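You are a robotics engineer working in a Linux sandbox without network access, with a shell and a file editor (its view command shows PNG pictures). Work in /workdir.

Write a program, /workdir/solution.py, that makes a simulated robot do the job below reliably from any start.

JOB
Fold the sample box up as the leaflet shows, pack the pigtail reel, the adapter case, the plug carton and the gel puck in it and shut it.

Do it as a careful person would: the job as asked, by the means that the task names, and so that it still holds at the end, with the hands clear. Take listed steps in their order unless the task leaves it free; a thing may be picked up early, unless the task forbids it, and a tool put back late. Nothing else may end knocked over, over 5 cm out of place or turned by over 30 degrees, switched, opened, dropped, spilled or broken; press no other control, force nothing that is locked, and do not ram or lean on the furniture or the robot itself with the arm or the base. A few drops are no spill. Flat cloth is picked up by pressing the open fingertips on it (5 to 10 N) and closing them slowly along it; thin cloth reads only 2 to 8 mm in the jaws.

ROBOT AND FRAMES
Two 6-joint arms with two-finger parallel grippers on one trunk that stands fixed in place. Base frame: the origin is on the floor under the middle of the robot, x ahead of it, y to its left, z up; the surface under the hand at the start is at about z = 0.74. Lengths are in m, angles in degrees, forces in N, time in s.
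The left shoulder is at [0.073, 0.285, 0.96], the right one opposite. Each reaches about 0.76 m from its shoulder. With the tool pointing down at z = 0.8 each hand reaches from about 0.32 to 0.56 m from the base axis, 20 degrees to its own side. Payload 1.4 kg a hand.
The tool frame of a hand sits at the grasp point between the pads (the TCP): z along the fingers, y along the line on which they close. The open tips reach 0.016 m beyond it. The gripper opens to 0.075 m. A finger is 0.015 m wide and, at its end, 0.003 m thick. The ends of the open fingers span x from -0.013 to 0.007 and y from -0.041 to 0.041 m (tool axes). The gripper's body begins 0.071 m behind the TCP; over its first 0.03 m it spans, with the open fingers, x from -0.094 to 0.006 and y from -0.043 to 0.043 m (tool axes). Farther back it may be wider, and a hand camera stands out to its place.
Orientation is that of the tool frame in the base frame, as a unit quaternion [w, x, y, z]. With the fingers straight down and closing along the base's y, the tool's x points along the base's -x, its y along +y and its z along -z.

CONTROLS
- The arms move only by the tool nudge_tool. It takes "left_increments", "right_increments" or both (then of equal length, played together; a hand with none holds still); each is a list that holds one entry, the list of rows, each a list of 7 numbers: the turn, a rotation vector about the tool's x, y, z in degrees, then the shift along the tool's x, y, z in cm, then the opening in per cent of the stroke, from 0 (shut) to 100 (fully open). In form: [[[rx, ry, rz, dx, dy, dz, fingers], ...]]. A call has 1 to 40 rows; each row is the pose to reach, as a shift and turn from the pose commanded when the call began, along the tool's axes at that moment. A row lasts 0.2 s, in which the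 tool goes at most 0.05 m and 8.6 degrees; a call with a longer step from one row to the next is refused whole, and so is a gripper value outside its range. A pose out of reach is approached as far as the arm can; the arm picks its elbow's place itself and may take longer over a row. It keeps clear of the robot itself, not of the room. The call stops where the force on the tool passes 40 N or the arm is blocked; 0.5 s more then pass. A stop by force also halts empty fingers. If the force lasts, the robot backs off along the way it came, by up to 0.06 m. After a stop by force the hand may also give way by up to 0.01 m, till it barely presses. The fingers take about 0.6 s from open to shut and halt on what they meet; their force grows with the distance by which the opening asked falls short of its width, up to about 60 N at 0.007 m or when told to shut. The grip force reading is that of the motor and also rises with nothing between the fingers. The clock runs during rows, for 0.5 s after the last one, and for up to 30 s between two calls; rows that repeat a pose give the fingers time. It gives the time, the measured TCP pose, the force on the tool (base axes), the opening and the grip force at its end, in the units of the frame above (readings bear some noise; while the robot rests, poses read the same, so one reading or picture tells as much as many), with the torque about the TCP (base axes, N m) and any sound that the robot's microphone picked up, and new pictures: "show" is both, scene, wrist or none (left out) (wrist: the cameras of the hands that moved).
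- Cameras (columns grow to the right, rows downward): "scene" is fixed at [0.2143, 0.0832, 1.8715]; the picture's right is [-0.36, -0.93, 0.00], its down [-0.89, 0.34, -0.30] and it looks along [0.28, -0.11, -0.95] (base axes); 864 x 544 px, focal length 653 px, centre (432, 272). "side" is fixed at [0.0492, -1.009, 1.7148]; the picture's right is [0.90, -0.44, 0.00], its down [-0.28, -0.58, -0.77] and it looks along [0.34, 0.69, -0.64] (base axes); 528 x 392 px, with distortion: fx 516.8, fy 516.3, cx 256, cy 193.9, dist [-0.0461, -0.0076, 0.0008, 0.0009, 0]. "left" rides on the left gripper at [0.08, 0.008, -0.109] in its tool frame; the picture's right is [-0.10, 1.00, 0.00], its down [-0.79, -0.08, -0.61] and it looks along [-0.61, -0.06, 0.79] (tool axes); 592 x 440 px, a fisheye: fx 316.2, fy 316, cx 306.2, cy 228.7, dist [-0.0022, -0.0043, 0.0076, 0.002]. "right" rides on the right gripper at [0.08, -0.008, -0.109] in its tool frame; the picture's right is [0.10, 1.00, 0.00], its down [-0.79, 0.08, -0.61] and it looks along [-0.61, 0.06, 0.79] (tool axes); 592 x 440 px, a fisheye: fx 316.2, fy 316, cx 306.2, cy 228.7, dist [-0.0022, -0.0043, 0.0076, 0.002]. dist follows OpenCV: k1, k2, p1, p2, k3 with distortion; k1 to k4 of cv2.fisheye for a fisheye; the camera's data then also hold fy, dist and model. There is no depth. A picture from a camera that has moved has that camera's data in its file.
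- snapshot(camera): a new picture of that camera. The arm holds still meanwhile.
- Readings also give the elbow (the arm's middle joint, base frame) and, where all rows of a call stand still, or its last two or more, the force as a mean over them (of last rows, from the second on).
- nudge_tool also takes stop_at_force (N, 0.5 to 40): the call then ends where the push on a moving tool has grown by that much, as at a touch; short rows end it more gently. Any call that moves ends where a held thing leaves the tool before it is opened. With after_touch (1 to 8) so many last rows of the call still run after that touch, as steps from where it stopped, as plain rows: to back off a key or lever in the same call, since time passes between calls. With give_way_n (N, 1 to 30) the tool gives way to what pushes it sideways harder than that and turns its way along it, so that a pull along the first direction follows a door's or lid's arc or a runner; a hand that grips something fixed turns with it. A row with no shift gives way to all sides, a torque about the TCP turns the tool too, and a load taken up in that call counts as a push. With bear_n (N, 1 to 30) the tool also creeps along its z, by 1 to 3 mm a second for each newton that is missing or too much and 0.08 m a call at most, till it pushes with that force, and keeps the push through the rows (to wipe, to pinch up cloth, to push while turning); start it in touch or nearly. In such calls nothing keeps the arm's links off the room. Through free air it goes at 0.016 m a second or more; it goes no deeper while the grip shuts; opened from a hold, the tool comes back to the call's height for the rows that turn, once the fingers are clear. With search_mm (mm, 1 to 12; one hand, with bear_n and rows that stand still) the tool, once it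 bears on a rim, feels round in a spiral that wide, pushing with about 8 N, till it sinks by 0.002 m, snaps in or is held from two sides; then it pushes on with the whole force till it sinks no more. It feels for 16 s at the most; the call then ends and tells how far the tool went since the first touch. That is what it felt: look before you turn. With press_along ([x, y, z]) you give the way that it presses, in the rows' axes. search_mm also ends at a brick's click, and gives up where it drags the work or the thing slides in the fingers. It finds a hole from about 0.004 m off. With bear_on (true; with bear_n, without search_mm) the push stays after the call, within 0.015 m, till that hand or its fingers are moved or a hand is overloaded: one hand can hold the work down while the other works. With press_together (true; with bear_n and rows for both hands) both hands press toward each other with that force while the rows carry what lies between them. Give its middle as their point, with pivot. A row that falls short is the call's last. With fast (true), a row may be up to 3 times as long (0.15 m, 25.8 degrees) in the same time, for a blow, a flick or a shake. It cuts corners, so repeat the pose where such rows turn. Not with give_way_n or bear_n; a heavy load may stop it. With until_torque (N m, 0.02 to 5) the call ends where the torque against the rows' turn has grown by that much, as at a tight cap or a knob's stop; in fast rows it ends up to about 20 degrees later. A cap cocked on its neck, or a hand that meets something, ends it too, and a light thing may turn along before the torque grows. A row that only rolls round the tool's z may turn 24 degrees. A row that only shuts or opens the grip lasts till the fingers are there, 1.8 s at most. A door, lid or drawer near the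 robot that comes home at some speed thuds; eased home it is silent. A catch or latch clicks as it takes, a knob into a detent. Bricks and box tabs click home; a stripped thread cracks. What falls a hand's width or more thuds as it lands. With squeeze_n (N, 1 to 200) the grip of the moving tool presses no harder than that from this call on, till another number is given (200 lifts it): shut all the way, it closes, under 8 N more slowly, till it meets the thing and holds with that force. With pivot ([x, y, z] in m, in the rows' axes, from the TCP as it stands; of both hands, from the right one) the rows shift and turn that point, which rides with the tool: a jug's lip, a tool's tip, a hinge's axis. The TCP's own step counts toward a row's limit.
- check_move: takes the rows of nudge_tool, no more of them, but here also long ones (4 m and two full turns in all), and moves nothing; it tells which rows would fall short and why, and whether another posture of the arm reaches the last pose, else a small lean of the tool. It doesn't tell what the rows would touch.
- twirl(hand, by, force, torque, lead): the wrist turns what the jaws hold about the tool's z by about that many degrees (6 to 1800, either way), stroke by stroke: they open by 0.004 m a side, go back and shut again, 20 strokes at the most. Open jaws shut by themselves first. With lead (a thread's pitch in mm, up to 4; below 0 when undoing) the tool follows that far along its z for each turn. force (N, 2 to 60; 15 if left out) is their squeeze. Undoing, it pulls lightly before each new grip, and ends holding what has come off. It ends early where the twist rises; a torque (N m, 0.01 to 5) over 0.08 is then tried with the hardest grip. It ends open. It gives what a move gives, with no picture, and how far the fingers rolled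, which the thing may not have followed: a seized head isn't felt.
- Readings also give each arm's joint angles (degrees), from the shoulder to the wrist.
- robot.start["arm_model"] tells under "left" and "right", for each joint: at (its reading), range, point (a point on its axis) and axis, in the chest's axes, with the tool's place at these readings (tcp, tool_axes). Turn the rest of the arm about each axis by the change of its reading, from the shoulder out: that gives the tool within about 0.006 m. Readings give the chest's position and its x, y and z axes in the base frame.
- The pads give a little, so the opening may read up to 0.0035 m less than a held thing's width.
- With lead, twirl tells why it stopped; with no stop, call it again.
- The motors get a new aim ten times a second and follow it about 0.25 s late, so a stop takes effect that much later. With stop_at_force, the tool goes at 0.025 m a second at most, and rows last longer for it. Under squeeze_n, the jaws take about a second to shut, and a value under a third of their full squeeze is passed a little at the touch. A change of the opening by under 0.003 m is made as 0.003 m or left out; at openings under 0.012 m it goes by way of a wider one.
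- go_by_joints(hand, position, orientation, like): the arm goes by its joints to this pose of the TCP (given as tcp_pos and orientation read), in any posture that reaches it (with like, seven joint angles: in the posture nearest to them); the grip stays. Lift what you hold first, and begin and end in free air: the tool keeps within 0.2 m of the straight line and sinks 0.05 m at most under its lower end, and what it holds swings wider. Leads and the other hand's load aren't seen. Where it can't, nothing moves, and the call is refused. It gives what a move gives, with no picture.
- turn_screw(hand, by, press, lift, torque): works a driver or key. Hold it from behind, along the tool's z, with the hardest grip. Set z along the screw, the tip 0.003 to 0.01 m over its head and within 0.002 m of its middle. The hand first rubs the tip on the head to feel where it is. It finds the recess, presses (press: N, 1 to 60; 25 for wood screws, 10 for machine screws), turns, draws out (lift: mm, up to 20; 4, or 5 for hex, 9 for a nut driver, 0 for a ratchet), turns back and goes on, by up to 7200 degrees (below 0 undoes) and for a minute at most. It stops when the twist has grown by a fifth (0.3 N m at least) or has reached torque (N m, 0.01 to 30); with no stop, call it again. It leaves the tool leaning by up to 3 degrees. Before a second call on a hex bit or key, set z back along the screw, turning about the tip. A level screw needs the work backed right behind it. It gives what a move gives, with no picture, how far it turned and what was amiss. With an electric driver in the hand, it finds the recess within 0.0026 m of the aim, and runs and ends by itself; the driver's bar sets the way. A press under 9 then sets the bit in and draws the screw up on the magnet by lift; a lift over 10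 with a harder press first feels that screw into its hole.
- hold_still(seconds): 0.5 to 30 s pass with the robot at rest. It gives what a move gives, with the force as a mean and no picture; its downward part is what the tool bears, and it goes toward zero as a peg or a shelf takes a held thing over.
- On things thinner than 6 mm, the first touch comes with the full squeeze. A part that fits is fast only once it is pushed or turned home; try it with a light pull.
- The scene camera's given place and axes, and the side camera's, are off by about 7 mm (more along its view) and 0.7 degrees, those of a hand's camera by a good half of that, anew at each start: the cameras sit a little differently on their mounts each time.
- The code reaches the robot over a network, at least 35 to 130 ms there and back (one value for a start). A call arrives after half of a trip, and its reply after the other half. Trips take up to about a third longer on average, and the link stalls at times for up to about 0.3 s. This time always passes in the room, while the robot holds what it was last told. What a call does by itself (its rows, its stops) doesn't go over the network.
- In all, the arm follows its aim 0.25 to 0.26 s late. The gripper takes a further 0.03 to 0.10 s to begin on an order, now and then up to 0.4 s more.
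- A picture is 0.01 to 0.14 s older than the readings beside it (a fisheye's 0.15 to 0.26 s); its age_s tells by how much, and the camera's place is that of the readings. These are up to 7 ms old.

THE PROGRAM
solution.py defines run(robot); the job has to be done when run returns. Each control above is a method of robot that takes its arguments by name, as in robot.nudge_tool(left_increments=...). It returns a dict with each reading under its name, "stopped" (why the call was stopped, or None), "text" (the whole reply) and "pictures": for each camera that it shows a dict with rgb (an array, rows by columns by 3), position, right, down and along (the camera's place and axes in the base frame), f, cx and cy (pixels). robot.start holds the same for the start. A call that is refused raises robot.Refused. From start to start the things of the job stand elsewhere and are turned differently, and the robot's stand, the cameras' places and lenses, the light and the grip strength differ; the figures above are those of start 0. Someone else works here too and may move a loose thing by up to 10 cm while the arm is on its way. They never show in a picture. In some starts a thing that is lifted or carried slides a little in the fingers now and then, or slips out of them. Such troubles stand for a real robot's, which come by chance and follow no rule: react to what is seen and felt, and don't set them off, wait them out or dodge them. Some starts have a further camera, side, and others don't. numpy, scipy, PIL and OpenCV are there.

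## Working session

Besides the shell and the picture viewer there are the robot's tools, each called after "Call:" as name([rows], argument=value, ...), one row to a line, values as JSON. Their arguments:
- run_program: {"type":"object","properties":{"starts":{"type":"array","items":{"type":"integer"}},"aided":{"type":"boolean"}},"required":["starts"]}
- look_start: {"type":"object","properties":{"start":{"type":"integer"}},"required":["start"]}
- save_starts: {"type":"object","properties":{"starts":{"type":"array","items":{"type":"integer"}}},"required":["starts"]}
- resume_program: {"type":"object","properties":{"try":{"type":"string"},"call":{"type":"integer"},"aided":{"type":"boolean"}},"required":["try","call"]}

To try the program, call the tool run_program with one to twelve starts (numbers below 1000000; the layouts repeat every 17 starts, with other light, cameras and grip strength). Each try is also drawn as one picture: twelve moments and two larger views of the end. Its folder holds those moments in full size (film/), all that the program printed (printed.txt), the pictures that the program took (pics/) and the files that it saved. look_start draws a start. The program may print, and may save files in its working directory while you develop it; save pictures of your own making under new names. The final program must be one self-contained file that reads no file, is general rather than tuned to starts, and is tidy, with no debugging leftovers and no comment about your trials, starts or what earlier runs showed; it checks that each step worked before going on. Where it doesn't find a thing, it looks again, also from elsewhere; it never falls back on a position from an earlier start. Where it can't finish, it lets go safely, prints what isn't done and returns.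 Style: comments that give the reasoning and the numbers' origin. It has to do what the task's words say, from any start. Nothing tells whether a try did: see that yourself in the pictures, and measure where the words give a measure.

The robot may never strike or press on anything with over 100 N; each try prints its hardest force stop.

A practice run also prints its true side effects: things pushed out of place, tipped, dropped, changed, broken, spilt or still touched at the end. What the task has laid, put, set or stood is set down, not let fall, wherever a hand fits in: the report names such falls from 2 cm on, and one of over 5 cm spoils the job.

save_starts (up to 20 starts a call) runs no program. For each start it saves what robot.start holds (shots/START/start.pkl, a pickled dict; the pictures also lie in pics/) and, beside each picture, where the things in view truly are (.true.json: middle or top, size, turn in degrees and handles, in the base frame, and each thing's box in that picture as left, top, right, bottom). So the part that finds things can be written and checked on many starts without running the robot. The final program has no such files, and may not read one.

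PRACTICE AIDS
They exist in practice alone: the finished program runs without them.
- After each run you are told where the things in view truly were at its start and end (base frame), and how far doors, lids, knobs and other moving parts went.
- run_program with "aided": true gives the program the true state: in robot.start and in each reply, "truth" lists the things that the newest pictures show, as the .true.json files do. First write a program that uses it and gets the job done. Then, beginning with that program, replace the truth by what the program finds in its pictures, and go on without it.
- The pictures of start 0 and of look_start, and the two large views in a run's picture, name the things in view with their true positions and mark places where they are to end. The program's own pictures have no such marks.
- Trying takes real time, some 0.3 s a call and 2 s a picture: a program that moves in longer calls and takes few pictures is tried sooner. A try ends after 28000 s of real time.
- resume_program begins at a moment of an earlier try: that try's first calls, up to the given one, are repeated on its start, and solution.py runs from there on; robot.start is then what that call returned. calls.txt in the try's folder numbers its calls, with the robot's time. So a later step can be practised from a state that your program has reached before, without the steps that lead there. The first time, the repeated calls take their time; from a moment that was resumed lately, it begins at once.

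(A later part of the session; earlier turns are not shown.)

Call:
run_program(starts=[213,214,215,216,217,218,219,220,221,222])

```text
start 213: the program ran to its end; ended at 1013 s after 638 calls; force stops 0; side effects: none; picture: runs/107_start213/film.png
truly, at the start (base frame, m): sample box middle [0.351, 0.04, 0.741], turned -78.0 degrees; pigtail reel middle [0.475, 0.397, 0.75], turned -79.0 degrees; sample box inside top [0.353, 0.04, 0.743], turned -78.0 degrees; adapter case middle [0.529, -0.187, 0.75], turned -75.0 degrees; plug carton middle [0.283, 0.239, 0.749], turned -20.0 degrees; gel puck middle [0.443, -0.237, 0.749], turned 95.0 degrees; sample box left side middle [0.328, 0.152, 0.741], turned to 0.0 degrees (shut 90.0, open 0.0); sample box left front ear middle [0.228, 0.131, 0.741], turned to -0.0 degrees (shut 90.0, open 0.0); sample box right front ear middle [0.275, -0.092, 0.741], turned to -0.0 degrees (shut 90.0, open 0.0); sample box left back ear middle [0.424, 0.172, 0.741], turned to 0.0 degrees (shut 90.0, open 0.0); sample box front wall middle [0.254, 0.02, 0.741], turned to -0.0 degrees (shut 90.0, open 0.0); sample box wall top middle [0.228, 0.014, 0.741], turned to -0.0 degrees (shut 90.0, open 0.0); sample box inner wall middle [0.204, 0.009, 0.741], turned to -0.0 degrees (shut 90.0, open 0.0); sample box right side middle [0.374, -0.072, 0.741], turned to 0.0 degrees (shut 90.0, open 0.0); sample box back wall middle [0.448, 0.06, 0.741], turned to -0.0 degrees (shut 90.0, open 0.0); sample box right back ear middle [0.471, -0.051, 0.741], turned to 0.0 degrees (shut 90.0, open 0.0)
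truly, at the end (base frame, m): sample box middle [0.43, 0.053, 0.741], turned -175.0 degrees; pigtail reel middle [0.386, 0.081, 0.753], turned 83.0 degrees; sample box inside top [0.43, 0.052, 0.743], turned -175.0 degrees; adapter case middle [0.458, 0.076, 0.753], turned -174.0 degrees; plug carton middle [0.401, 0.02, 0.752], turned -176.0 degrees; sample box right front ear middle [0.361, 0.121, 0.764], turned to 89.6 degrees (shut 90.0, open 0.0); sample box wall top middle [0.424, 0.127, 0.787], turned to 83.2 degrees (shut 90.0, open 0.0); sample box front wall middle [0.424, 0.13, 0.764], turned to 89.4 degrees (shut 90.0, open 0.0); sample box inner wall middle [0.424, 0.123, 0.765], turned to 95.8 degrees (shut 90.0, open 0.0); sample box lid flap middle [0.425, 0.118, 0.763], turned to 84.9 degrees (shut 90.0, open 0.0); sample box left front ear middle [0.487, 0.131, 0.764], turned to 89.6 degrees (shut 90.0, open 0.0); sample box right side middle [0.338, 0.046, 0.764], turned to 89.5 degrees (shut 90.0, open 0.0); sample box right back ear middle [0.369, -0.025, 0.764], turned to 89.6 degrees (shut 90.0, open 0.0); sample box right lid wing middle [0.343, 0.042, 0.767], turned to 87.6 degrees (shut 90.0, open 0.0); sample box lid middle [0.43, 0.046, 0.784], turned to 94.7 degrees (shut 90.0, open 0.0); sample box back wall middle [0.436, -0.024, 0.764], turned to 87.4 degrees (shut 90.0, open 0.0)
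truly, parts that move: sample box left side turns from 90 (shut) to 0 (open) degrees: 0 at the start, 0 to 142.5 on the way, 89.5 at the end; sample box left front ear turns from 90 (shut) to 0 (open) degrees: -0 at the start, -17.7 to 141.1 on the way, 89.6 at the end; sample box right front ear turns from 90 (shut) to 0 (open) degrees: -0 at the start, -18.5 to 141 on the way, 89.6 at the end; sample box left back ear turns from 90 (shut) to 0 (open) degrees: 0 at the start, -20.4 to 140.8 on the way, 89.4 at the end; sample box front wall turns from 90 (shut) to 0 (open) degrees: -0 at the start, -0 to 92.4 on the way, 89.4 at the end; sample box wall top turns from 90 (shut) to 0 (open) degrees: -0 at the start, -0.3 to 91 on the way, 83.2 at the end; sample box inner wall turns from 90 (shut) to 0 (open) degrees: -0 at the start, -0.3 to 110.2 on the way, 95.8 at the end; sample box right side turns from 90 (shut) to 0 (open) degrees: 0 at the start, 0 to 142.8 on the way, 89.5 at the end
The box is folded, packed and shut.

start 214: the program ran to its end; ended at 1070 s after 638 calls; force stops 0; side effects: none; picture: runs/107_start214/film.png
truly, at the start (base frame, m): sample box middle [0.474, -0.088, 0.741], turned -123.0 degrees; pigtail reel middle [0.55, 0.108, 0.75], turned -48.0 degrees; sample box inside top [0.475, -0.089, 0.743], turned -123.0 degrees; adapter case middle [0.482, -0.345, 0.75], turned -73.0 degrees; plug carton middle [0.45, 0.196, 0.749], turned 141.0 degrees; gel puck middle [0.401, -0.351, 0.749], turned -19.0 degrees; sample box right front ear middle [0.326, -0.127, 0.741], turned to -0.0 degrees (shut 90.0, open 0.0); sample box right side middle [0.411, -0.183, 0.741], turned to 0.0 degrees (shut 90.0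, open 0.0); sample box right back ear middle [0.494, -0.237, 0.741], turned to 0.0 degrees (shut 90.0, open 0.0); sample box front wall middle [0.391, -0.033, 0.741], turned to -0.0 degrees (shut 90.0, open 0.0); sample box wall top middle [0.37, -0.019, 0.741], turned to -0.0 degrees (shut 90.0, open 0.0); sample box inner wall middle [0.348, -0.005, 0.741], turned to 0.0 degrees (shut 90.0, open 0.0); sample box back wall middle [0.557, -0.143, 0.741], turned to -0.0 degrees (shut 90.0, open 0.0); sample box right lid wing middle [0.58, -0.283, 0.741], turned to 0.0 degrees (shut 90.0, open 0.0); sample box lid middle [0.635, -0.194, 0.741], turned to 0.0 degrees (shut 90.0, open 0.0); sample box left front ear middle [0.452, 0.063, 0.741], turned to -0.0 degrees (shut 90.0, open 0.0)
truly, at the end (base frame, m): sample box middle [0.438, 0.04, 0.741], turned -177.0 degrees; pigtail reel middle [0.394, 0.067, 0.753], turned -78.0 degrees; sample box inside top [0.439, 0.039, 0.743], turned -177.0 degrees; adapter case middle [0.468, 0.063, 0.753], turned 4.0 degrees; plug carton middle [0.407, 0.007, 0.752], turned 3.0 degrees; gel puck middle [0.486, 0.01, 0.752], turned 94.0 degrees; sample box wall top middle [0.435, 0.114, 0.787], turned to 86.2 degrees (shut 90.0, open 0.0); sample box right front ear middle [0.372, 0.111, 0.764], turned to 89.6 degrees (shut 90.0, open 0.0); sample box front wall middle [0.435, 0.117, 0.764], turned to 89.4 degrees (shut 90.0, open 0.0); sample box inner wall middle [0.435, 0.11, 0.765], turned to 92.9 degrees (shut 90.0, open 0.0); sample box lid flap middle [0.435, 0.106, 0.762], turned to 85.1 degrees (shut 90.0, open 0.0); sample box left front ear middle [0.498, 0.117, 0.764], turned to 89.6 degrees (shut 90.0, open 0.0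); sample box right side middle [0.347, 0.036, 0.764], turned to 89.6 degrees (shut 90.0, open 0.0); sample box right lid wing middle [0.351, 0.032, 0.766], turned to 87.6 degrees (shut 90.0, open 0.0); sample box lid middle [0.439, 0.034, 0.783], turned to 94.7 degrees (shut 90.0, open 0.0); sample box right back ear middle [0.376, -0.036, 0.764], turned to 90.3 degrees (shut 90.0, open 0.0)
truly, parts that move: sample box right front ear turns from 90 (shut) to 0 (open) degrees: -0 at the start, -16.1 to 140.3 on the way, 89.6 at the end; sample box right side turns from 90 (shut) to 0 (open) degrees: 0 at the start, 0 to 141.8 on the way, 89.6 at the end; sample box right back ear turns from 90 (shut) to 0 (open) degrees: 0 at the start, -17.1 to 141.7 on the way, 90.3 at the end; sample box front wall turns from 90 (shut) to 0 (open) degrees: -0 at the start, -0 to 91.7 on the way, 89.4 at the end; sample box wall top turns from 90 (shut) to 0 (open) degrees: -0 at the start, -0.1 to 93.5 on the way, 86.2 at the end; sample box inner wall turns from 90 (shut) to 0 (open) degrees: 0 at the start, -0.4 to 109.4 on the way, 92.9 at the end; sample box back wall turns from 90 (shut) to 0 (open) degrees: -0 at the start, -3.2 to 90.6 on the way, 87.2 at the end; sample box right lid wing turns from 90 (shut) to 0 (open) degrees: 0 at the start, -0.1 to 148.6 on the way, 87.6 at the end
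The box is folded, packed and shut.

start 215: the program ran to its end; ended at 1027 s after 663 calls; force stops 0; side effects: none; picture: runs/107_start215/film.png
truly, at the start (base frame, m): sample box middle [0.44, -0.085, 0.741], turned -111.0 degrees; pigtail reel middle [0.314, 0.136, 0.75], turned 139.0 degrees; sample box inside top [0.442, -0.086, 0.743], turned -111.0 degrees; adapter case middle [0.422, -0.494, 0.75], turned 143.0 degrees; plug carton middle [0.476, 0.098, 0.749], turned 158.0 degrees; gel puck middle [0.513, -0.327, 0.749], turned -162.0 degrees; sample box right front ear middle [0.304, -0.154, 0.741], turned to -0.0 degrees (shut 90.0, open 0.0); sample box right side middle [0.399, -0.191, 0.741], turned to 0.0 degrees (shut 90.0, open 0.0); sample box inner wall middle [0.3, -0.03, 0.741], turned to 0.0 degrees (shut 90.0, open 0.0); sample box wall top middle [0.323, -0.04, 0.741], turned to -0.0 degrees (shut 90.0, open 0.0); sample box left front ear middle [0.387, 0.058, 0.741], turned to -0.0 degrees (shut 90.0, open 0.0); sample box front wall middle [0.348, -0.049, 0.741], turned to -0.0 degrees (shut 90.0, open 0.0); sample box right back ear middle [0.491, -0.227, 0.741], turned to 0.0 degrees (shut 90.0, open 0.0); sample box left side middle [0.481, 0.021, 0.741], turned to 0.0 degrees (shut 90.0, open 0.0); sample box back wall middle [0.533, -0.121, 0.741], turned to -0.0 degrees (shut 90.0, open 0.0); sample box right lid wing middle [0.585, -0.253, 0.741], turned to 0.0 degrees (shut 90.0, open 0.0)
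truly, at the end (base frame, m): sample box middle [0.442, 0.035, 0.741], turned -179.0 degrees; pigtail reel middle [0.402, 0.063, 0.753], turned 177.0 degrees; sample box inside top [0.442, 0.033, 0.743], turned -179.0 degrees; adapter case middle [0.476, 0.056, 0.753], turned -176.0 degrees; plug carton middle [0.413, 0.001, 0.752], turned 1.0 degrees; gel puck middle [0.489, 0.002, 0.752], turned -112.0 degrees; sample box right front ear middle [0.378, 0.107, 0.764], turned to 89.6 degrees (shut 90.0, open 0.0); sample box wall top middle [0.441, 0.108, 0.787], turned to 85.7 degrees (shut 90.0, open 0.0); sample box front wall middle [0.441, 0.111, 0.764], turned to 89.4 degrees (shut 90.0, open 0.0); sample box inner wall middle [0.441, 0.104, 0.765], turned to 93.4 degrees (shut 90.0, open 0.0); sample box lid flap middle [0.441, 0.1, 0.763], turned to 84.7 degrees (shut 90.0, open 0.0); sample box left front ear middle [0.504, 0.109, 0.764], turned to 89.6 degrees (shut 90.0, open 0.0); sample box right side middle [0.35, 0.033, 0.764], turned to 89.6 degrees (shut 90.0, open 0.0); sample box right lid wing middle [0.355, 0.029, 0.766], turned to 87.6 degrees (shut 90.0, open 0.0); sample box right back ear middle [0.377, -0.04, 0.764], turned to 89.4 degrees (shut 90.0, open 0.0); sample box lid middle [0.442, 0.028, 0.784], turned to 94.9 degrees (shut 90.0, open 0.0)
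truly, parts that move: sample box right front ear turns from 90 (shut) to 0 (open) degrees: -0 at the start, -19.1 to 140.6 on the way, 89.6 at the end; sample box right side turns from 90 (shut) to 0 (open) degrees: 0 at the start, 0 to 143 on the way, 89.6 at the end; sample box inner wall turns from 90 (shut) to 0 (open) degrees: 0 at the start, -0.3 to 108.7 on the way, 93.4 at the end; sample box wall top turns from 90 (shut) to 0 (open) degrees: -0 at the start, -0.2 to 97.6 on the way, 85.7 at the end; sample box left front ear turns from 90 (shut) to 0 (open) degrees: -0 at the start, -20.8 to 141.3 on the way, 89.6 at the end; sample box front wall turns from 90 (shut) to 0 (open) degrees: -0 at the start, -0 to 91.7 on the way, 89.4 at the end; sample box right back ear turns from 90 (shut) to 0 (open) degrees: 0 at the start, -19.8 to 141.5 on the way, 89.4 at the end; sample box left side turns from 90 (shut) to 0 (open) degrees: 0 at the start, 0 to 143.6 on the way, 89.6 at the end
The box is folded, packed and shut.

start 216: the program ran to its end; ended at 1072 s after 670 calls; force stops 0; side effects: none; picture: runs/107_start216/film.png
truly, at the start (base frame, m): sample box middle [0.371, -0.143, 0.741], turned -65.0 degrees; pigtail reel middle [0.397, 0.168, 0.75], turned 39.0 degrees; sample box inside top [0.373, -0.142, 0.743], turned -65.0 degrees; adapter case middle [0.528, -0.331, 0.75], turned 129.0 degrees; plug carton middle [0.349, 0.071, 0.749], turned -70.0 degrees; gel puck middle [0.45, -0.312, 0.749], turned 85.0 degrees; sample box front wall middle [0.281, -0.185, 0.741], turned to -0.0 degrees (shut 90.0, open 0.0); sample box right front ear middle [0.327, -0.289, 0.741], turned to -0.0 degrees (shut 90.0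, open 0.0); sample box wall top middle [0.258, -0.195, 0.741], turned to -0.0 degrees (shut 90.0, open 0.0); sample box inner wall middle [0.234, -0.206, 0.741], turned to 0.0 degrees (shut 90.0, open 0.0); sample box right side middle [0.419, -0.246, 0.741], turned to 0.0 degrees (shut 90.0, open 0.0); sample box left side middle [0.323, -0.039, 0.741], turned to 0.0 degrees (shut 90.0, open 0.0); sample box left front ear middle [0.231, -0.082, 0.741], turned to -0.0 degrees (shut 90.0, open 0.0); sample box back wall middle [0.461, -0.101, 0.741], turned to -0.0 degrees (shut 90.0, open 0.0); sample box right back ear middle [0.508, -0.205, 0.741], turned to 0.0 degrees (shut 90.0, open 0.0); sample box left back ear middle [0.413, 0.002, 0.741], turned to 0.0 degrees (shut 90.0, open 0.0)
truly, at the end (base frame, m): sample box middle [0.424, 0.04, 0.741], turned -177.0 degrees; pigtail reel middle [0.381, 0.066, 0.753], turned -60.0 degrees; sample box inside top [0.424, 0.038, 0.743], turned -177.0 degrees; adapter case middle [0.458, 0.062, 0.753], turned -175.0 degrees; plug carton middle [0.395, 0.005, 0.752], turned -177.0 degrees; gel puck middle [0.467, 0.009, 0.752], turned 111.0 degrees; sample box wall top middle [0.421, 0.113, 0.787], turned to 87.3 degrees (shut 90.0, open 0.0); sample box right front ear middle [0.358, 0.11, 0.764], turned to 89.6 degrees (shut 90.0, open 0.0); sample box front wall middle [0.421, 0.117, 0.764], turned to 89.4 degrees (shut 90.0, open 0.0); sample box inner wall middle [0.421, 0.11, 0.765], turned to 91.8 degrees (shut 90.0, open 0.0); sample box lid flap middle [0.421, 0.105, 0.762], turned to 84.5 degrees (shut 90.0, open 0.0); sample box left front ear middle [0.484, 0.116, 0.764], turned to 89.6 degrees (shut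 90.0, open 0.0); sample box right side middle [0.333, 0.035, 0.764], turned to 89.6 degrees (shut 90.0, open 0.0); sample box right back ear middle [0.362, -0.037, 0.764], turned to 89.4 degrees (shut 90.0, open 0.0); sample box right lid wing middle [0.337, 0.031, 0.766], turned to 87.6 degrees (shut 90.0, open 0.0); sample box lid middle [0.425, 0.033, 0.783], turned to 95.1 degrees (shut 90.0, open 0.0)
truly, parts that move: sample box front wall turns from 90 (shut) to 0 (open) degrees: -0 at the start, -0 to 91.9 on the way, 89.4 at the end; sample box right front ear turns from 90 (shut) to 0 (open) degrees: -0 at the start, -20.7 to 140.3 on the way, 89.6 at the end; sample box wall top turns from 90 (shut) to 0 (open) degrees: -0 at the start, -0.3 to 98.1 on the way, 87.3 at the end; sample box inner wall turns from 90 (shut) to 0 (open) degrees: 0 at the start, -0.1 to 110 on the way, 91.8 at the end; sample box right side turns from 90 (shut) to 0 (open) degrees: 0 at the start, 0 to 143.5 on the way, 89.6 at the end; sample box left side turns from 90 (shut) to 0 (open) degrees: 0 at the start, 0 to 143.1 on the way, 89.6 at the end; sample box left front ear turns from 90 (shut) to 0 (open) degrees: -0 at the start, -19.5 to 141.2 on the way, 89.6 at the end; sample box back wall turns from 90 (shut) to 0 (open) degrees: -0 at the start, -5.8 to 90.6 on the way, 87.2 at the end
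The box is folded, packed and shut.

start 217: the program ran to its end; ended at 1099 s after 684 calls; force stops 0; side effects: none; picture: runs/107_start217/film.png
truly, at the start (base frame, m): sample box middle [0.339, -0.072, 0.741], turned -90.0 degrees; pigtail reel middle [0.511, 0.26, 0.75], turned 164.0 degrees; sample box inside top [0.341, -0.072, 0.743], turned -90.0 degrees; adapter case middle [0.432, -0.279, 0.75], turned -165.0 degrees; plug carton middle [0.254, 0.15, 0.749], turned -80.0 degrees; gel puck middle [0.231, -0.272, 0.749], turned 55.0 degrees; sample box right side middle [0.339, -0.186, 0.741], turned to 0.0 degrees (shut 90.0, open 0.0); sample box left side middle [0.339, 0.042, 0.741], turned to 0.0 degrees (shut 90.0, open 0.0); sample box right front ear middle [0.237, -0.186, 0.741], turned to -0.0 degrees (shut 90.0, open 0.0); sample box right back ear middle [0.438, -0.186, 0.741], turned to 0.0 degrees (shut 90.0, open 0.0); sample box left front ear middle [0.237, 0.042, 0.741], turned to -0.0 degrees (shut 90.0, open 0.0); sample box left back ear middle [0.438, 0.042, 0.741], turned to 0.0 degrees (shut 90.0, open 0.0); sample box front wall middle [0.24, -0.072, 0.741], turned to -0.0 degrees (shut 90.0, open 0.0); sample box back wall middle [0.438, -0.072, 0.741], turned to -0.0 degrees (shut 90.0, open 0.0); sample box wall top middle [0.214, -0.072, 0.741], turned to -0.0 degrees (shut 90.0, open 0.0); sample box inner wall middle [0.188, -0.072, 0.741], turned to 0.0 degrees (shut 90.0, open 0.0)
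truly, at the end (base frame, m): sample box middle [0.435, 0.025, 0.741], turned -179.0 degrees; pigtail reel middle [0.391, 0.053, 0.753], turned 98.0 degrees; sample box inside top [0.435, 0.023, 0.743], turned -179.0 degrees; adapter case middle [0.464, 0.048, 0.753], turned -177.0 degrees; plug carton middle [0.406, -0.005, 0.752], turned -180.0 degrees; gel puck middle [0.476, -0.006, 0.752], turned -115.0 degrees; sample box right front ear middle [0.371, 0.098, 0.764], turned to 89.6 degrees (shut 90.0, open 0.0); sample box wall top middle [0.434, 0.099, 0.787], turned to 86.7 degrees (shut 90.0, open 0.0); sample box front wall middle [0.434, 0.102, 0.764], turned to 89.4 degrees (shut 90.0, open 0.0); sample box inner wall middle [0.434, 0.095, 0.765], turned to 92.4 degrees (shut 90.0, open 0.0); sample box lid flap middle [0.434, 0.09, 0.763], turned to 84.8 degrees (shut 90.0, open 0.0); sample box left front ear middle [0.497, 0.099, 0.764], turned to 89.6 degrees (shut 90.0, open 0.0); sample box right side middle [0.343, 0.024, 0.764], turned to 89.6 degrees (shut 90.0, open 0.0); sample box right lid wing middle [0.347, 0.019, 0.766], turned to 87.6 degrees (shut 90.0, open 0.0); sample box right back ear middle [0.37, -0.049, 0.764], turned to 89.5 degrees (shut 90.0, open 0.0); sample box lid middle [0.435, 0.018, 0.784], turned to 94.8 degrees (shut 90.0, open 0.0)
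truly, parts that move: sample box right side turns from 90 (shut) to 0 (open) degrees: 0 at the start, 0 to 140.9 on the way, 89.6 at the end; sample box left side turns from 90 (shut) to 0 (open) degrees: 0 at the start, 0 to 144.3 on the way, 89.6 at the end; sample box right front ear turns from 90 (shut) to 0 (open) degrees: -0 at the start, -13.6 to 141.1 on the way, 89.6 at the end; sample box right back ear turns from 90 (shut) to 0 (open) degrees: 0 at the start, -16 to 141 on the way, 89.5 at the end; sample box left front ear turns from 90 (shut) to 0 (open) degrees: -0 at the start, -22.6 to 140.9 on the way, 89.6 at the end; sample box left back ear turns from 90 (shut) to 0 (open) degrees: 0 at the start, -25 to 141.4 on the way, 89.4 at the end; sample box front wall turns from 90 (shut) to 0 (open) degrees: -0 at the start, -0 to 92.2 on the way, 89.4 at the end; sample box back wall turns from 90 (shut) to 0 (open) degrees: -0 at the start, -5.3 to 90.6 on the way, 87.2 at the end
While creasing the front wall's top: the box isn't as it was last seen.
While packing: stopped in row 17 (left hand): the held thing left the tool; the commanded pose is now the measured one.
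The box is folded, packed and shut.

start 218: the program ran to its end; ended at 1169 s after 747 calls; force stops 0; side effects: none; picture: runs/107_start218/film.png
truly, at the start (base frame, m): sample box middle [0.5, 0.054, 0.741], turned 88.0 degrees; pigtail reel middle [0.454, 0.324, 0.75], turned 90.0 degrees; sample box inside top [0.498, 0.054, 0.743], turned 88.0 degrees; adapter case middle [0.388, -0.256, 0.75], turned 51.0 degrees; plug carton middle [0.338, 0.27, 0.749], turned -139.0 degrees; gel puck middle [0.49, -0.141, 0.749], turned -25.0 degrees; sample box left lid wing middle [0.3, -0.043, 0.741], turned to 0.0 degrees (shut 90.0, open 0.0); sample box left back ear middle [0.397, -0.057, 0.741], turned to 0.0 degrees (shut 90.0, open 0.0); sample box lid middle [0.307, 0.061, 0.741], turned to 0.0 degrees (shut 90.0, open 0.0); sample box right lid wing middle [0.308, 0.165, 0.741], turned to 0.0 degrees (shut 90.0, open 0.0); sample box back wall middle [0.401, 0.057, 0.741], turned to -0.0 degrees (shut 90.0, open 0.0); sample box left side middle [0.496, -0.06, 0.741], turned to 0.0 degrees (shut 90.0, open 0.0); sample box right back ear middle [0.406, 0.171, 0.741], turned to 0.0 degrees (shut 90.0, open 0.0); sample box lid flap middle [0.217, 0.064, 0.741], turned to 0.0 degrees (shut 90.0, open 0.0); sample box right side middle [0.504, 0.168, 0.741], turned to 0.0 degrees (shut 90.0, open 0.0); sample box left front ear middle [0.598, -0.064, 0.741], turned to -0.0 degrees (shut 90.0, open 0.0)
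truly, at the end (base frame, m): sample box middle [0.433, 0.033, 0.741], turned -178.0 degrees; pigtail reel middle [0.392, 0.059, 0.753], turned 55.0 degrees; sample box inside top [0.433, 0.031, 0.743], turned -178.0 degrees; adapter case middle [0.464, 0.054, 0.753], turned 5.0 degrees; plug carton middle [0.404, -0.003, 0.752], turned 3.0 degrees; gel puck middle [0.471, -0.001, 0.752], turned 163.0 degrees; sample box wall top middle [0.43, 0.106, 0.787], turned to 86.2 degrees (shut 90.0, open 0.0); sample box right front ear middle [0.367, 0.103, 0.764], turned to 89.6 degrees (shut 90.0, open 0.0); sample box front wall middle [0.43, 0.109, 0.764], turned to 89.4 degrees (shut 90.0, open 0.0); sample box inner wall middle [0.43, 0.102, 0.765], turned to 92.9 degrees (shut 90.0, open 0.0); sample box lid flap middle [0.431, 0.098, 0.762], turned to 84.3 degrees (shut 90.0, open 0.0); sample box left front ear middle [0.493, 0.109, 0.764], turned to 89.6 degrees (shut 90.0, open 0.0); sample box right side middle [0.342, 0.029, 0.764], turned to 89.7 degrees (shut 90.0, open 0.0); sample box right lid wing middle [0.346, 0.024, 0.766], turned to 87.6 degrees (shut 90.0, open 0.0); sample box right back ear middle [0.37, -0.044, 0.764], turned to 89.4 degrees (shut 90.0, open 0.0); sample box lid middle [0.434, 0.026, 0.783], turned to 95.3 degrees (shut 90.0, open 0.0)
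truly, parts that move: sample box left lid wing turns from 90 (shut) to 0 (open) degrees: 0 at the start, -0.3 to 148.7 on the way, 87.6 at the end; sample box left back ear turns from 90 (shut) to 0 (open) degrees: 0 at the start, -19.3 to 141.3 on the way, 89.5 at the end; sample box lid turns from 90 (shut) to 0 (open) degrees: 0 at the start, -1.2 to 95.3 on the way, 95.3 at the end; sample box right lid wing turns from 90 (shut) to 0 (open) degrees: 0 at the start, 0 to 149.9 on the way, 87.6 at the end; sample box back wall turns from 90 (shut) to 0 (open) degrees: -0 at the start, -5.6 to 90.6 on the way, 87.3 at the end; sample box left side turns from 90 (shut) to 0 (open) degrees: 0 at the start, 0 to 142.1 on the way, 89 at the end; sample box right back ear turns from 90 (shut) to 0 (open) degrees: 0 at the start, -19.2 to 141.1 on the way, 89.4 at the end; sample box lid flap turns from 90 (shut) to 0 (open) degrees: 0 at the start, 0 to 121.4 on the way, 84.3 at the end
The box is folded, packed and shut.

start 219: the program ran to its end; ended at 1022 s after 648 calls; force stops 0; side effects: none; picture: runs/107_start219/film.png
truly, at the start (base frame, m): sample box middle [0.439, -0.009, 0.741], turned -107.0 degrees; pigtail reel middle [0.535, 0.178, 0.75], turned 21.0 degrees; sample box inside top [0.441, -0.009, 0.743], turned -107.0 degrees; adapter case middle [0.479, -0.255, 0.75], turned -163.0 degrees; plug carton middle [0.419, 0.188, 0.749], turned -15.0 degrees; gel puck middle [0.347, -0.304, 0.749], turned 100.0 degrees; sample box left front ear middle [0.374, 0.129, 0.741], turned to -0.0 degrees (shut 90.0, open 0.0)
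truly, at the end (base frame, m): sample box middle [0.425, 0.049, 0.741], turned -177.0 degrees; pigtail reel middle [0.383, 0.073, 0.753], turned -73.0 degrees; sample box inside top [0.425, 0.047, 0.743], turned -177.0 degrees; adapter case middle [0.457, 0.071, 0.753], turned -176.0 degrees; plug carton middle [0.392, 0.013, 0.752], turned -177.0 degrees; gel puck middle [0.466, 0.017, 0.752], turned 134.0 degrees; sample box right front ear middle [0.359, 0.119, 0.764], turned to 89.6 degrees (shut 90.0, open 0.0); sample box wall top middle [0.422, 0.123, 0.787], turned to 81.3 degrees (shut 90.0, open 0.0); sample box front wall middle [0.422, 0.126, 0.764], turned to 89.4 degrees (shut 90.0, open 0.0); sample box inner wall middle [0.422, 0.119, 0.765], turned to 97.7 degrees (shut 90.0, open 0.0); sample box lid flap middle [0.422, 0.114, 0.762], turned to 84.4 degrees (shut 90.0, open 0.0); sample box left front ear middle [0.485, 0.125, 0.764], turned to 89.6 degrees (shut 90.0, open 0.0); sample box right side middle [0.334, 0.045, 0.764], turned to 89.7 degrees (shut 90.0, open 0.0); sample box right lid wing middle [0.338, 0.04, 0.766], turned to 87.6 degrees (shut 90.0, open 0.0); sample box lid middle [0.426, 0.042, 0.783], turned to 95.2 degrees (shut 90.0, open 0.0); sample box right back ear middle [0.363, -0.027, 0.764], turned to 89.6 degrees (shut 90.0, open 0.0)
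truly, parts that move: sample box left front ear turns from 90 (shut) to 0 (open) degrees: -0 at the start, -22.7 to 141.4 on the way, 89.6 at the end; sample box left side turns from 90 (shut) to 0 (open) degrees: 0 at the start, 0 to 144.3 on the way, 89.7 at the end; sample box inner wall turns from 90 (shut) to 0 (open) degrees: 0 at the start, -0.4 to 109.4 on the way, 97.7 at the end; sample box wall top turns from 90 (shut) to 0 (open) degrees: -0 at the start, -1.5 to 91.4 on the way, 81.3 at the end; sample box front wall turns from 90 (shut) to 0 (open) degrees: -0 at the start, -0 to 91.6 on the way, 89.4 at the end; sample box left back ear turns from 90 (shut) to 0 (open) degrees: 0 at the start, -23.7 to 141.3 on the way, 89.5 at the end; sample box right side turns from 90 (shut) to 0 (open) degrees: 0 at the start, 0 to 144.2 on the way, 89.7 at the end; sample box right front ear turns from 90 (shut) to 0 (open) degrees: -0 at the start, -22.5 to 141.4 on the way, 89.6 at the end
The box is folded, packed and shut.

start 220: the program ran to its end; ended at 1046 s after 670 calls; force stops 0; side effects: none; picture: runs/107_start220/film.png
truly, at the start (base frame, m): sample box middle [0.437, 0.063, 0.741], turned -79.0 degrees; pigtail reel middle [0.584, 0.304, 0.75], turned -98.0 degrees; sample box inside top [0.438, 0.063, 0.743], turned -79.0 degrees; adapter case middle [0.445, -0.138, 0.75], turned 108.0 degrees; plug carton middle [0.314, 0.245, 0.749], turned 143.0 degrees; gel puck middle [0.682, -0.114, 0.749], turned 14.0 degrees; sample box left front ear middle [0.315, 0.155, 0.741], turned to -0.0 degrees (shut 90.0, open 0.0); sample box wall top middle [0.314, 0.038, 0.741], turned to -0.0 degrees (shut 90.0,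 open 0.0); sample box front wall middle [0.339, 0.043, 0.741], turned to -0.0 degrees (shut 90.0, open 0.0); sample box inner wall middle [0.289, 0.033, 0.741], turned to 0.0 degrees (shut 90.0, open 0.0); sample box left side middle [0.414, 0.175, 0.741], turned to 0.0 degrees (shut 90.0, open 0.0); sample box left back ear middle [0.511, 0.194, 0.741], turned to 0.0 degrees (shut 90.0, open 0.0); sample box right front ear middle [0.359, -0.069, 0.741], turned to -0.0 degrees (shut 90.0, open 0.0); sample box back wall middle [0.534, 0.082, 0.741], turned to -0.0 degrees (shut 90.0, open 0.0); sample box right side middle [0.459, -0.049, 0.741], turned to 0.0 degrees (shut 90.0, open 0.0); sample box right back ear middle [0.556, -0.03, 0.741], turned to 0.0 degrees (shut 90.0, open 0.0)
truly, at the end (base frame, m): sample box middle [0.438, 0.055, 0.741], turned -175.0 degrees; pigtail reel middle [0.393, 0.078, 0.753], turned -2.0 degrees; sample box inside top [0.438, 0.053, 0.743], turned -175.0 degrees; adapter case middle [0.467, 0.078, 0.753], turned 8.0 degrees; plug carton middle [0.41, 0.014, 0.752], turned 5.0 degrees; gel puck middle [0.478, 0.025, 0.752], turned -61.0 degrees; sample box right front ear middle [0.368, 0.122, 0.764], turned to 89.6 degrees (shut 90.0, open 0.0); sample box wall top middle [0.431, 0.128, 0.787], turned to 88.0 degrees (shut 90.0, open 0.0); sample box front wall middle [0.431, 0.131, 0.764], turned to 89.3 degrees (shut 90.0, open 0.0); sample box inner wall middle [0.432, 0.124, 0.765], turned to 91.0 degrees (shut 90.0, open 0.0); sample box lid flap middle [0.432, 0.12, 0.763], turned to 85.3 degrees (shut 90.0, open 0.0); sample box left front ear middle [0.494, 0.134, 0.764], turned to 89.6 degrees (shut 90.0, open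 0.0); sample box right side middle [0.347, 0.047, 0.764], turned to 89.5 degrees (shut 90.0, open 0.0); sample box right lid wing middle [0.351, 0.043, 0.766], turned to 87.6 degrees (shut 90.0, open 0.0); sample box lid middle [0.438, 0.048, 0.784], turned to 94.4 degrees (shut 90.0, open 0.0); sample box right back ear middle [0.379, -0.024, 0.764], turned to 90.1 degrees (shut 90.0, open 0.0)
truly, parts that move: sample box left front ear turns from 90 (shut) to 0 (open) degrees: -0 at the start, -21.6 to 141.6 on the way, 89.6 at the end; sample box wall top turns from 90 (shut) to 0 (open) degrees: -0 at the start, -0.1 to 98.3 on the way, 88 at the end; sample box front wall turns from 90 (shut) to 0 (open) degrees: -0 at the start, -0.1 to 91.9 on the way, 89.3 at the end; sample box inner wall turns from 90 (shut) to 0 (open) degrees: 0 at the start, 0 to 108.7 on the way, 91 at the end; sample box left side turns from 90 (shut) to 0 (open) degrees: 0 at the start, 0 to 143.9 on the way, 89.5 at the end; sample box left back ear turns from 90 (shut) to 0 (open) degrees: 0 at the start, -24.2 to 141.4 on the way, 89.4 at the end; sample box right front ear turns from 90 (shut) to 0 (open) degrees: -0 at the start, -18.1 to 141.2 on the way, 89.6 at the end; sample box back wall turns from 90 (shut) to 0 (open) degrees: -0 at the start, -5.7 to 90.6 on the way, 87.2 at the end
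The box is folded, packed and shut.

start 221: the program ran to its end; ended at 1155 s after 757 calls; force stops 0; side effects: none; picture: runs/107_start221/film.png
truly, at the start (base frame, m): sample box middle [0.453, -0.206, 0.741], turned 54.0 degrees; pigtail reel middle [0.546, 0.096, 0.75], turned 29.0 degrees; sample box inside top [0.451, -0.205, 0.743], turned 54.0 degrees; adapter case middle [0.531, -0.444, 0.75], turned -168.0 degrees; plug carton middle [0.378, 0.171, 0.749], turned 158.0 degrees; gel puck middle [0.674, -0.26, 0.749], turned -117.0 degrees; sample box left back ear middle [0.306, -0.239, 0.741], turned to 0.0 degrees (shut 90.0, open 0.0); sample box left side middle [0.385, -0.298, 0.741], turned to 0.0 degrees (shut 90.0, open 0.0); sample box left lid wing middle [0.233, -0.174, 0.741], turned to 0.0 degrees (shut 90.0, open 0.0); sample box back wall middle [0.373, -0.147, 0.741], turned to -0.0 degrees (shut 90.0, open 0.0); sample box lid middle [0.297, -0.092, 0.741], turned to -0.0 degrees (shut 90.0, open 0.0); sample box left front ear middle [0.467, -0.358, 0.741], turned to -0.0 degrees (shut 90.0, open 0.0); sample box lid flap middle [0.225, -0.039, 0.741], turned to 0.0 degrees (shut 90.0, open 0.0); sample box front wall middle [0.533, -0.265, 0.741], turned to -0.0 degrees (shut 90.0, open 0.0); sample box right back ear middle [0.441, -0.056, 0.741], turned to 0.0 degrees (shut 90.0, open 0.0); sample box right lid wing middle [0.356, -0.006, 0.741], turned to 0.0 degrees (shut 90.0, open 0.0)
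truly, at the end (base frame, m): sample box middle [0.432, 0.04, 0.741], turned -174.0 degrees; pigtail reel middle [0.386, 0.064, 0.753], turned -56.0 degrees; sample box inside top [0.432, 0.038, 0.743], turned -174.0 degrees; adapter case middle [0.461, 0.062, 0.753], turned -173.0 degrees; plug carton middle [0.403, 0.005, 0.752], turned 6.0 degrees; gel puck middle [0.471, 0.01, 0.752], turned -22.0 degrees; sample box wall top middle [0.424, 0.113, 0.787], turned to 86.9 degrees (shut 90.0, open 0.0); sample box right front ear middle [0.362, 0.107, 0.764], turned to 89.6 degrees (shut 90.0, open 0.0); sample box front wall middle [0.424, 0.117, 0.764], turned to 89.4 degrees (shut 90.0, open 0.0); sample box inner wall middle [0.425, 0.109, 0.765], turned to 92.2 degrees (shut 90.0, open 0.0); sample box lid flap middle [0.425, 0.105, 0.762], turned to 84.4 degrees (shut 90.0, open 0.0); sample box left front ear middle [0.487, 0.119, 0.764], turned to 89.6 degrees (shut 90.0, open 0.0); sample box right back ear middle [0.373, -0.039, 0.764], turned to 89.5 degrees (shut 90.0, open 0.0); sample box right side middle [0.34, 0.031, 0.764], turned to 89.7 degrees (shut 90.0, open 0.0); sample box right lid wing middle [0.345, 0.027, 0.766], turned to 87.6 degrees (shut 90.0, open 0.0); sample box back wall middle [0.439, -0.037, 0.764], turned to 87.4 degrees (shut 90.0, open 0.0)
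truly, parts that move: sample box left back ear turns from 90 (shut) to 0 (open) degrees: 0 at the start, -20.9 to 140.8 on the way, 89.4 at the end; sample box left side turns from 90 (shut) to 0 (open) degrees: 0 at the start, 0 to 142.7 on the way, 89.1 at the end; sample box left lid wing turns from 90 (shut) to 0 (open) degrees: 0 at the start, -0.6 to 149.1 on the way, 87.6 at the end; sample box back wall turns from 90 (shut) to 0 (open) degrees: -0 at the start, -5.4 to 90.6 on the way, 87.4 at the end; sample box lid turns from 90 (shut) to 0 (open) degrees: -0 at the start, -1.1 to 95.2 on the way, 95.2 at the end; sample box left front ear turns from 90 (shut) to 0 (open) degrees: -0 at the start, -18.2 to 141 on the way, 89.6 at the end; sample box lid flap turns from 90 (shut) to 0 (open) degrees: 0 at the start, -0.6 to 119.8 on the way, 84.4 at the end; sample box front wall turns from 90 (shut) to 0 (open) degrees: -0 at the start, -0 to 92 on the way, 89.4 at the end
While clearing the table: stopped in row 23 (left hand): the held thing left the tool; the commanded pose is now the measured one.
The box is folded, packed and shut.

start 222: the program ran to its end; ended at 1046 s after 670 calls; force stops 0; side effects: none; picture: runs/107_start222/film.png
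truly, at the start (base frame, m): sample box middle [0.436, -0.007, 0.741], turned -73.0 degrees; pigtail reel middle [0.51, 0.22, 0.75], turned 156.0 degrees; sample box inside top [0.438, -0.007, 0.743], turned -73.0 degrees; adapter case middle [0.564, -0.189, 0.75], turned -126.0 degrees; plug carton middle [0.364, 0.269, 0.749], turned -146.0 degrees; gel puck middle [0.501, -0.315, 0.749], turned -162.0 degrees; sample box left front ear middle [0.306, 0.073, 0.741], turned to -0.0 degrees (shut 90.0, open 0.0); sample box left side middle [0.404, 0.102, 0.741], turned to 0.0 degrees (shut 90.0, open 0.0); sample box front wall middle [0.341, -0.036, 0.741], turned to -0.0 degrees (shut 90.0, open 0.0); sample box wall top middle [0.317, -0.043, 0.741], turned to -0.0 degrees (shut 90.0, open 0.0); sample box inner wall middle [0.292, -0.051, 0.741], turned to 0.0 degrees (shut 90.0, open 0.0); sample box left back ear middle [0.498, 0.13, 0.741], turned to 0.0 degrees (shut 90.0, open 0.0); sample box back wall middle [0.531, 0.021, 0.741], turned to -0.0 degrees (shut 90.0, open 0.0); sample box left lid wing middle [0.594, 0.149, 0.741], turned to 0.0 degrees (shut 90.0, open 0.0); sample box right front ear middle [0.372, -0.146, 0.741], turned to -0.0 degrees (shut 90.0, open 0.0); sample box right side middle [0.469, -0.117, 0.741], turned to 0.0 degrees (shut 90.0, open 0.0)
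truly, at the end (base frame, m): sample box middle [0.428, 0.042, 0.741], turned -177.0 degrees; pigtail reel middle [0.384, 0.065, 0.753], turned 122.0 degrees; sample box inside top [0.428, 0.04, 0.743], turned -177.0 degrees; adapter case middle [0.458, 0.062, 0.753], turned -177.0 degrees; plug carton middle [0.398, 0.004, 0.752], turned 3.0 degrees; gel puck middle [0.469, 0.005, 0.752], turned -53.0 degrees; sample box wall top middle [0.424, 0.115, 0.787], turned to 88.2 degrees (shut 90.0, open 0.0); sample box front wall middle [0.424, 0.119, 0.764], turned to 89.4 degrees (shut 90.0, open 0.0); sample box inner wall middle [0.425, 0.112, 0.765], turned to 90.9 degrees (shut 90.0, open 0.0); sample box lid flap middle [0.425, 0.107, 0.762], turned to 84.9 degrees (shut 90.0, open 0.0); sample box left front ear middle [0.487, 0.119, 0.764], turned to 89.6 degrees (shut 90.0, open 0.0); sample box right side middle [0.337, 0.037, 0.764], turned to 89.6 degrees (shut 90.0, open 0.0); sample box right lid wing middle [0.341, 0.033, 0.766], turned to 87.6 degrees (shut 90.0, open 0.0); sample box right back ear middle [0.366, -0.035, 0.764], turned to 89.8 degrees (shut 90.0, open 0.0); sample box lid middle [0.428, 0.035, 0.784], turned to 94.7 degrees (shut 90.0, open 0.0); sample box back wall middle [0.432, -0.035, 0.764], turned to 87.6 degrees (shut 90.0, open 0.0)
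truly, parts that move: sample box left front ear turns from 90 (shut) to 0 (open) degrees: -0 at the start, -21.8 to 141.5 on the way, 89.6 at the end; sample box left side turns from 90 (shut) to 0 (open) degrees: 0 at the start, 0 to 144 on the way, 89.6 at the end; sample box front wall turns from 90 (shut) to 0 (open) degrees: -0 at the start, -0 to 91.9 on the way, 89.4 at the end; sample box wall top turns from 90 (shut) to 0 (open) degrees: -0 at the start, -1 to 98.7 on the way, 88.2 at the end; sample box inner wall turns from 90 (shut) to 0 (open) degrees: 0 at the start, 0 to 108 on the way, 90.9 at the end; sample box left back ear turns from 90 (shut) to 0 (open) degrees: 0 at the start, -23.2 to 141.2 on the way, 89.4 at the end; sample box back wall turns from 90 (shut) to 0 (open) degrees: -0 at the start, -5.1 to 90.6 on the way, 87.6 at the end; sample box left lid wing turns from 90 (shut) to 0 (open) degrees: 0 at the start, -0.5 to 150.9 on the way, 87.6 at the end
The box is folded, packed and shut.
```

View /workdir/runs/107_start213/film.png

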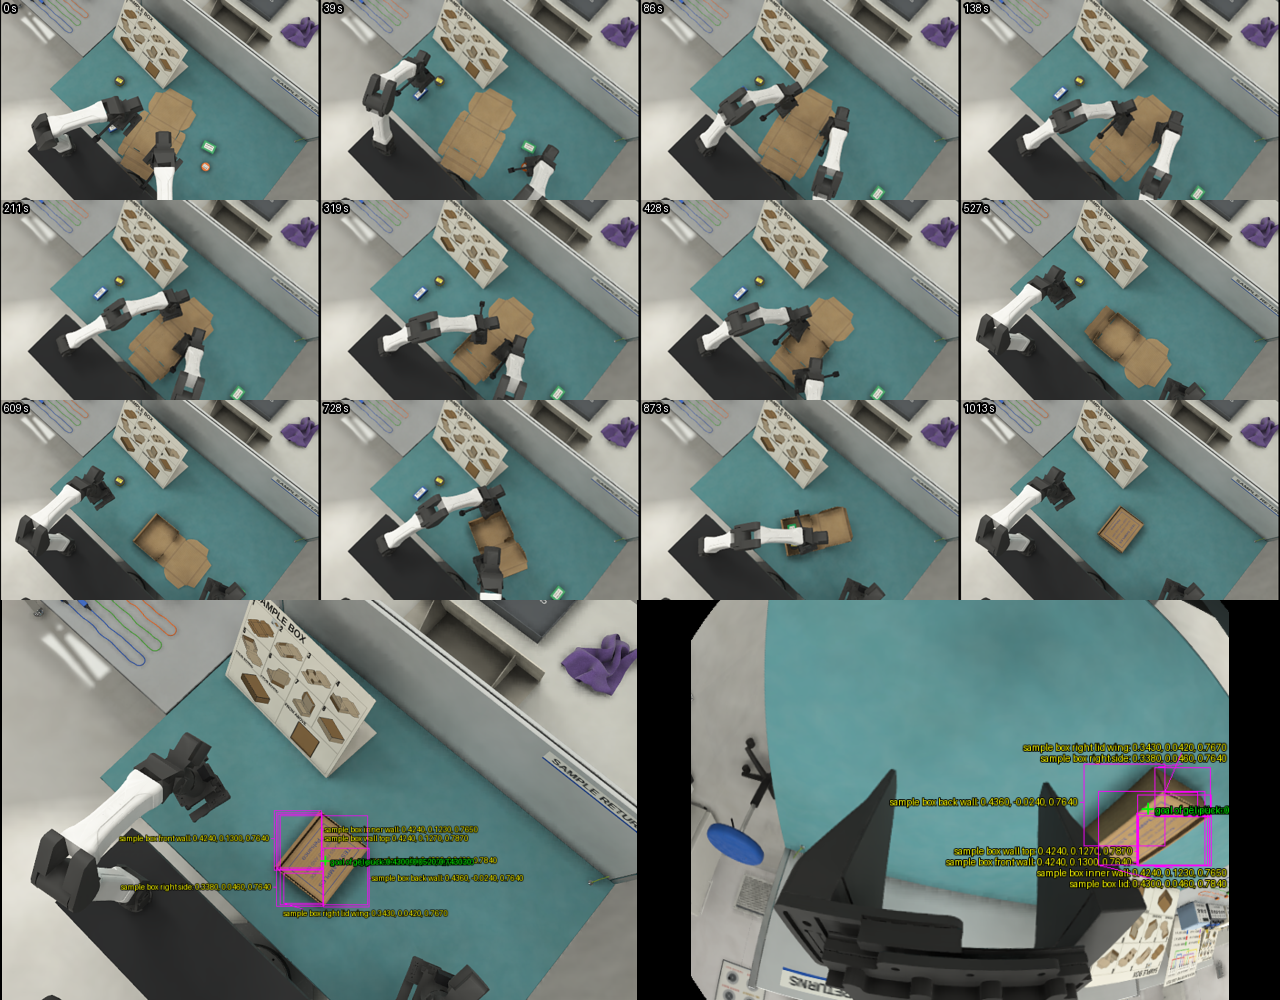

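```bash
cd /workdir && ls runs/107_start213/pics | tail -22 | tr '\n' ' '; for s in 213 214 215 216 217 218 219 220 221 222; do echo; echo -n "$s: "; cat runs/107_start$s/printed.txt | tr '\n' '|'; done; ls runs/107_start213
```

```text
641_left.json 641_left.png 654_left.json 654_left.png 657_left.json 657_left.png 660_left.json 660_left.png 663_left.json 663_left.png 669_left.json 669_left.png 677_left.json 677_left.png 681_left.json 681_left.png 686_scene.json 686_scene.png 688_left.json 688_left.png 689_right.json 689_right.png 
213: The box is folded, packed and shut.|
214: The box is folded, packed and shut.|
215: The box is folded, packed and shut.|
216: The box is folded, packed and shut.|
217: While creasing the front wall's top: the box isn't as it was last seen.|While packing: stopped in row 17 (left hand): the held thing left the tool; the commanded pose is now the measured one.|The box is folded, packed and shut.|
218: The box is folded, packed and shut.|
219: The box is folded, packed and shut.|
220: The box is folded, packed and shut.|
221: While clearing the table: stopped in row 23 (left hand): the held thing left the tool; the commanded pose is now the measured one.|The box is folded, packed and shut.|
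222: The box is folded, packed and shut.|calls.txt
film
film.png
pics
printed.txt
solution.py
```

```bash
cd /workdir && python3 - <<'P'
import glob,cv2,numpy as np
tiles=[]
for s in range(213,223):
    fs=sorted(glob.glob(f'runs/107_start{s}/pics/*_scene.png'))
    im=cv2.imread(fs[-2]); im2=cv2.imread(fs[-1])
    # crop round the box by its brown pixels in the last picture
    b,g,r=[im2[...,k].astype(int) for k in range(3)]
    m=((r-b)>45)&(r>g+15)&(g>b+12); m=cv2.morphologyEx(m.astype(np.uint8),cv2.MORPH_OPEN,np.ones((9,9)))
    n,l,st,c=cv2.connectedComponentsWithStats(m); k=1+st[1:,4].argmax(); x,y=map(int,c[k])
    t=np.vstack([cv2.resize(i[max(0,y-80):y+80,max(0,x-80):x+80],(256,256)) for i in (im,im2)])
    cv2.putText(t,str(s),(4,18),0,.6,(255,255,255),2); tiles.append(t)
cv2.imwrite('/workdir/pics/ends107.png',np.vstack([np.hstack(tiles[:5]),np.hstack(tiles[5:])]))
P
```

```text
(no output)
```

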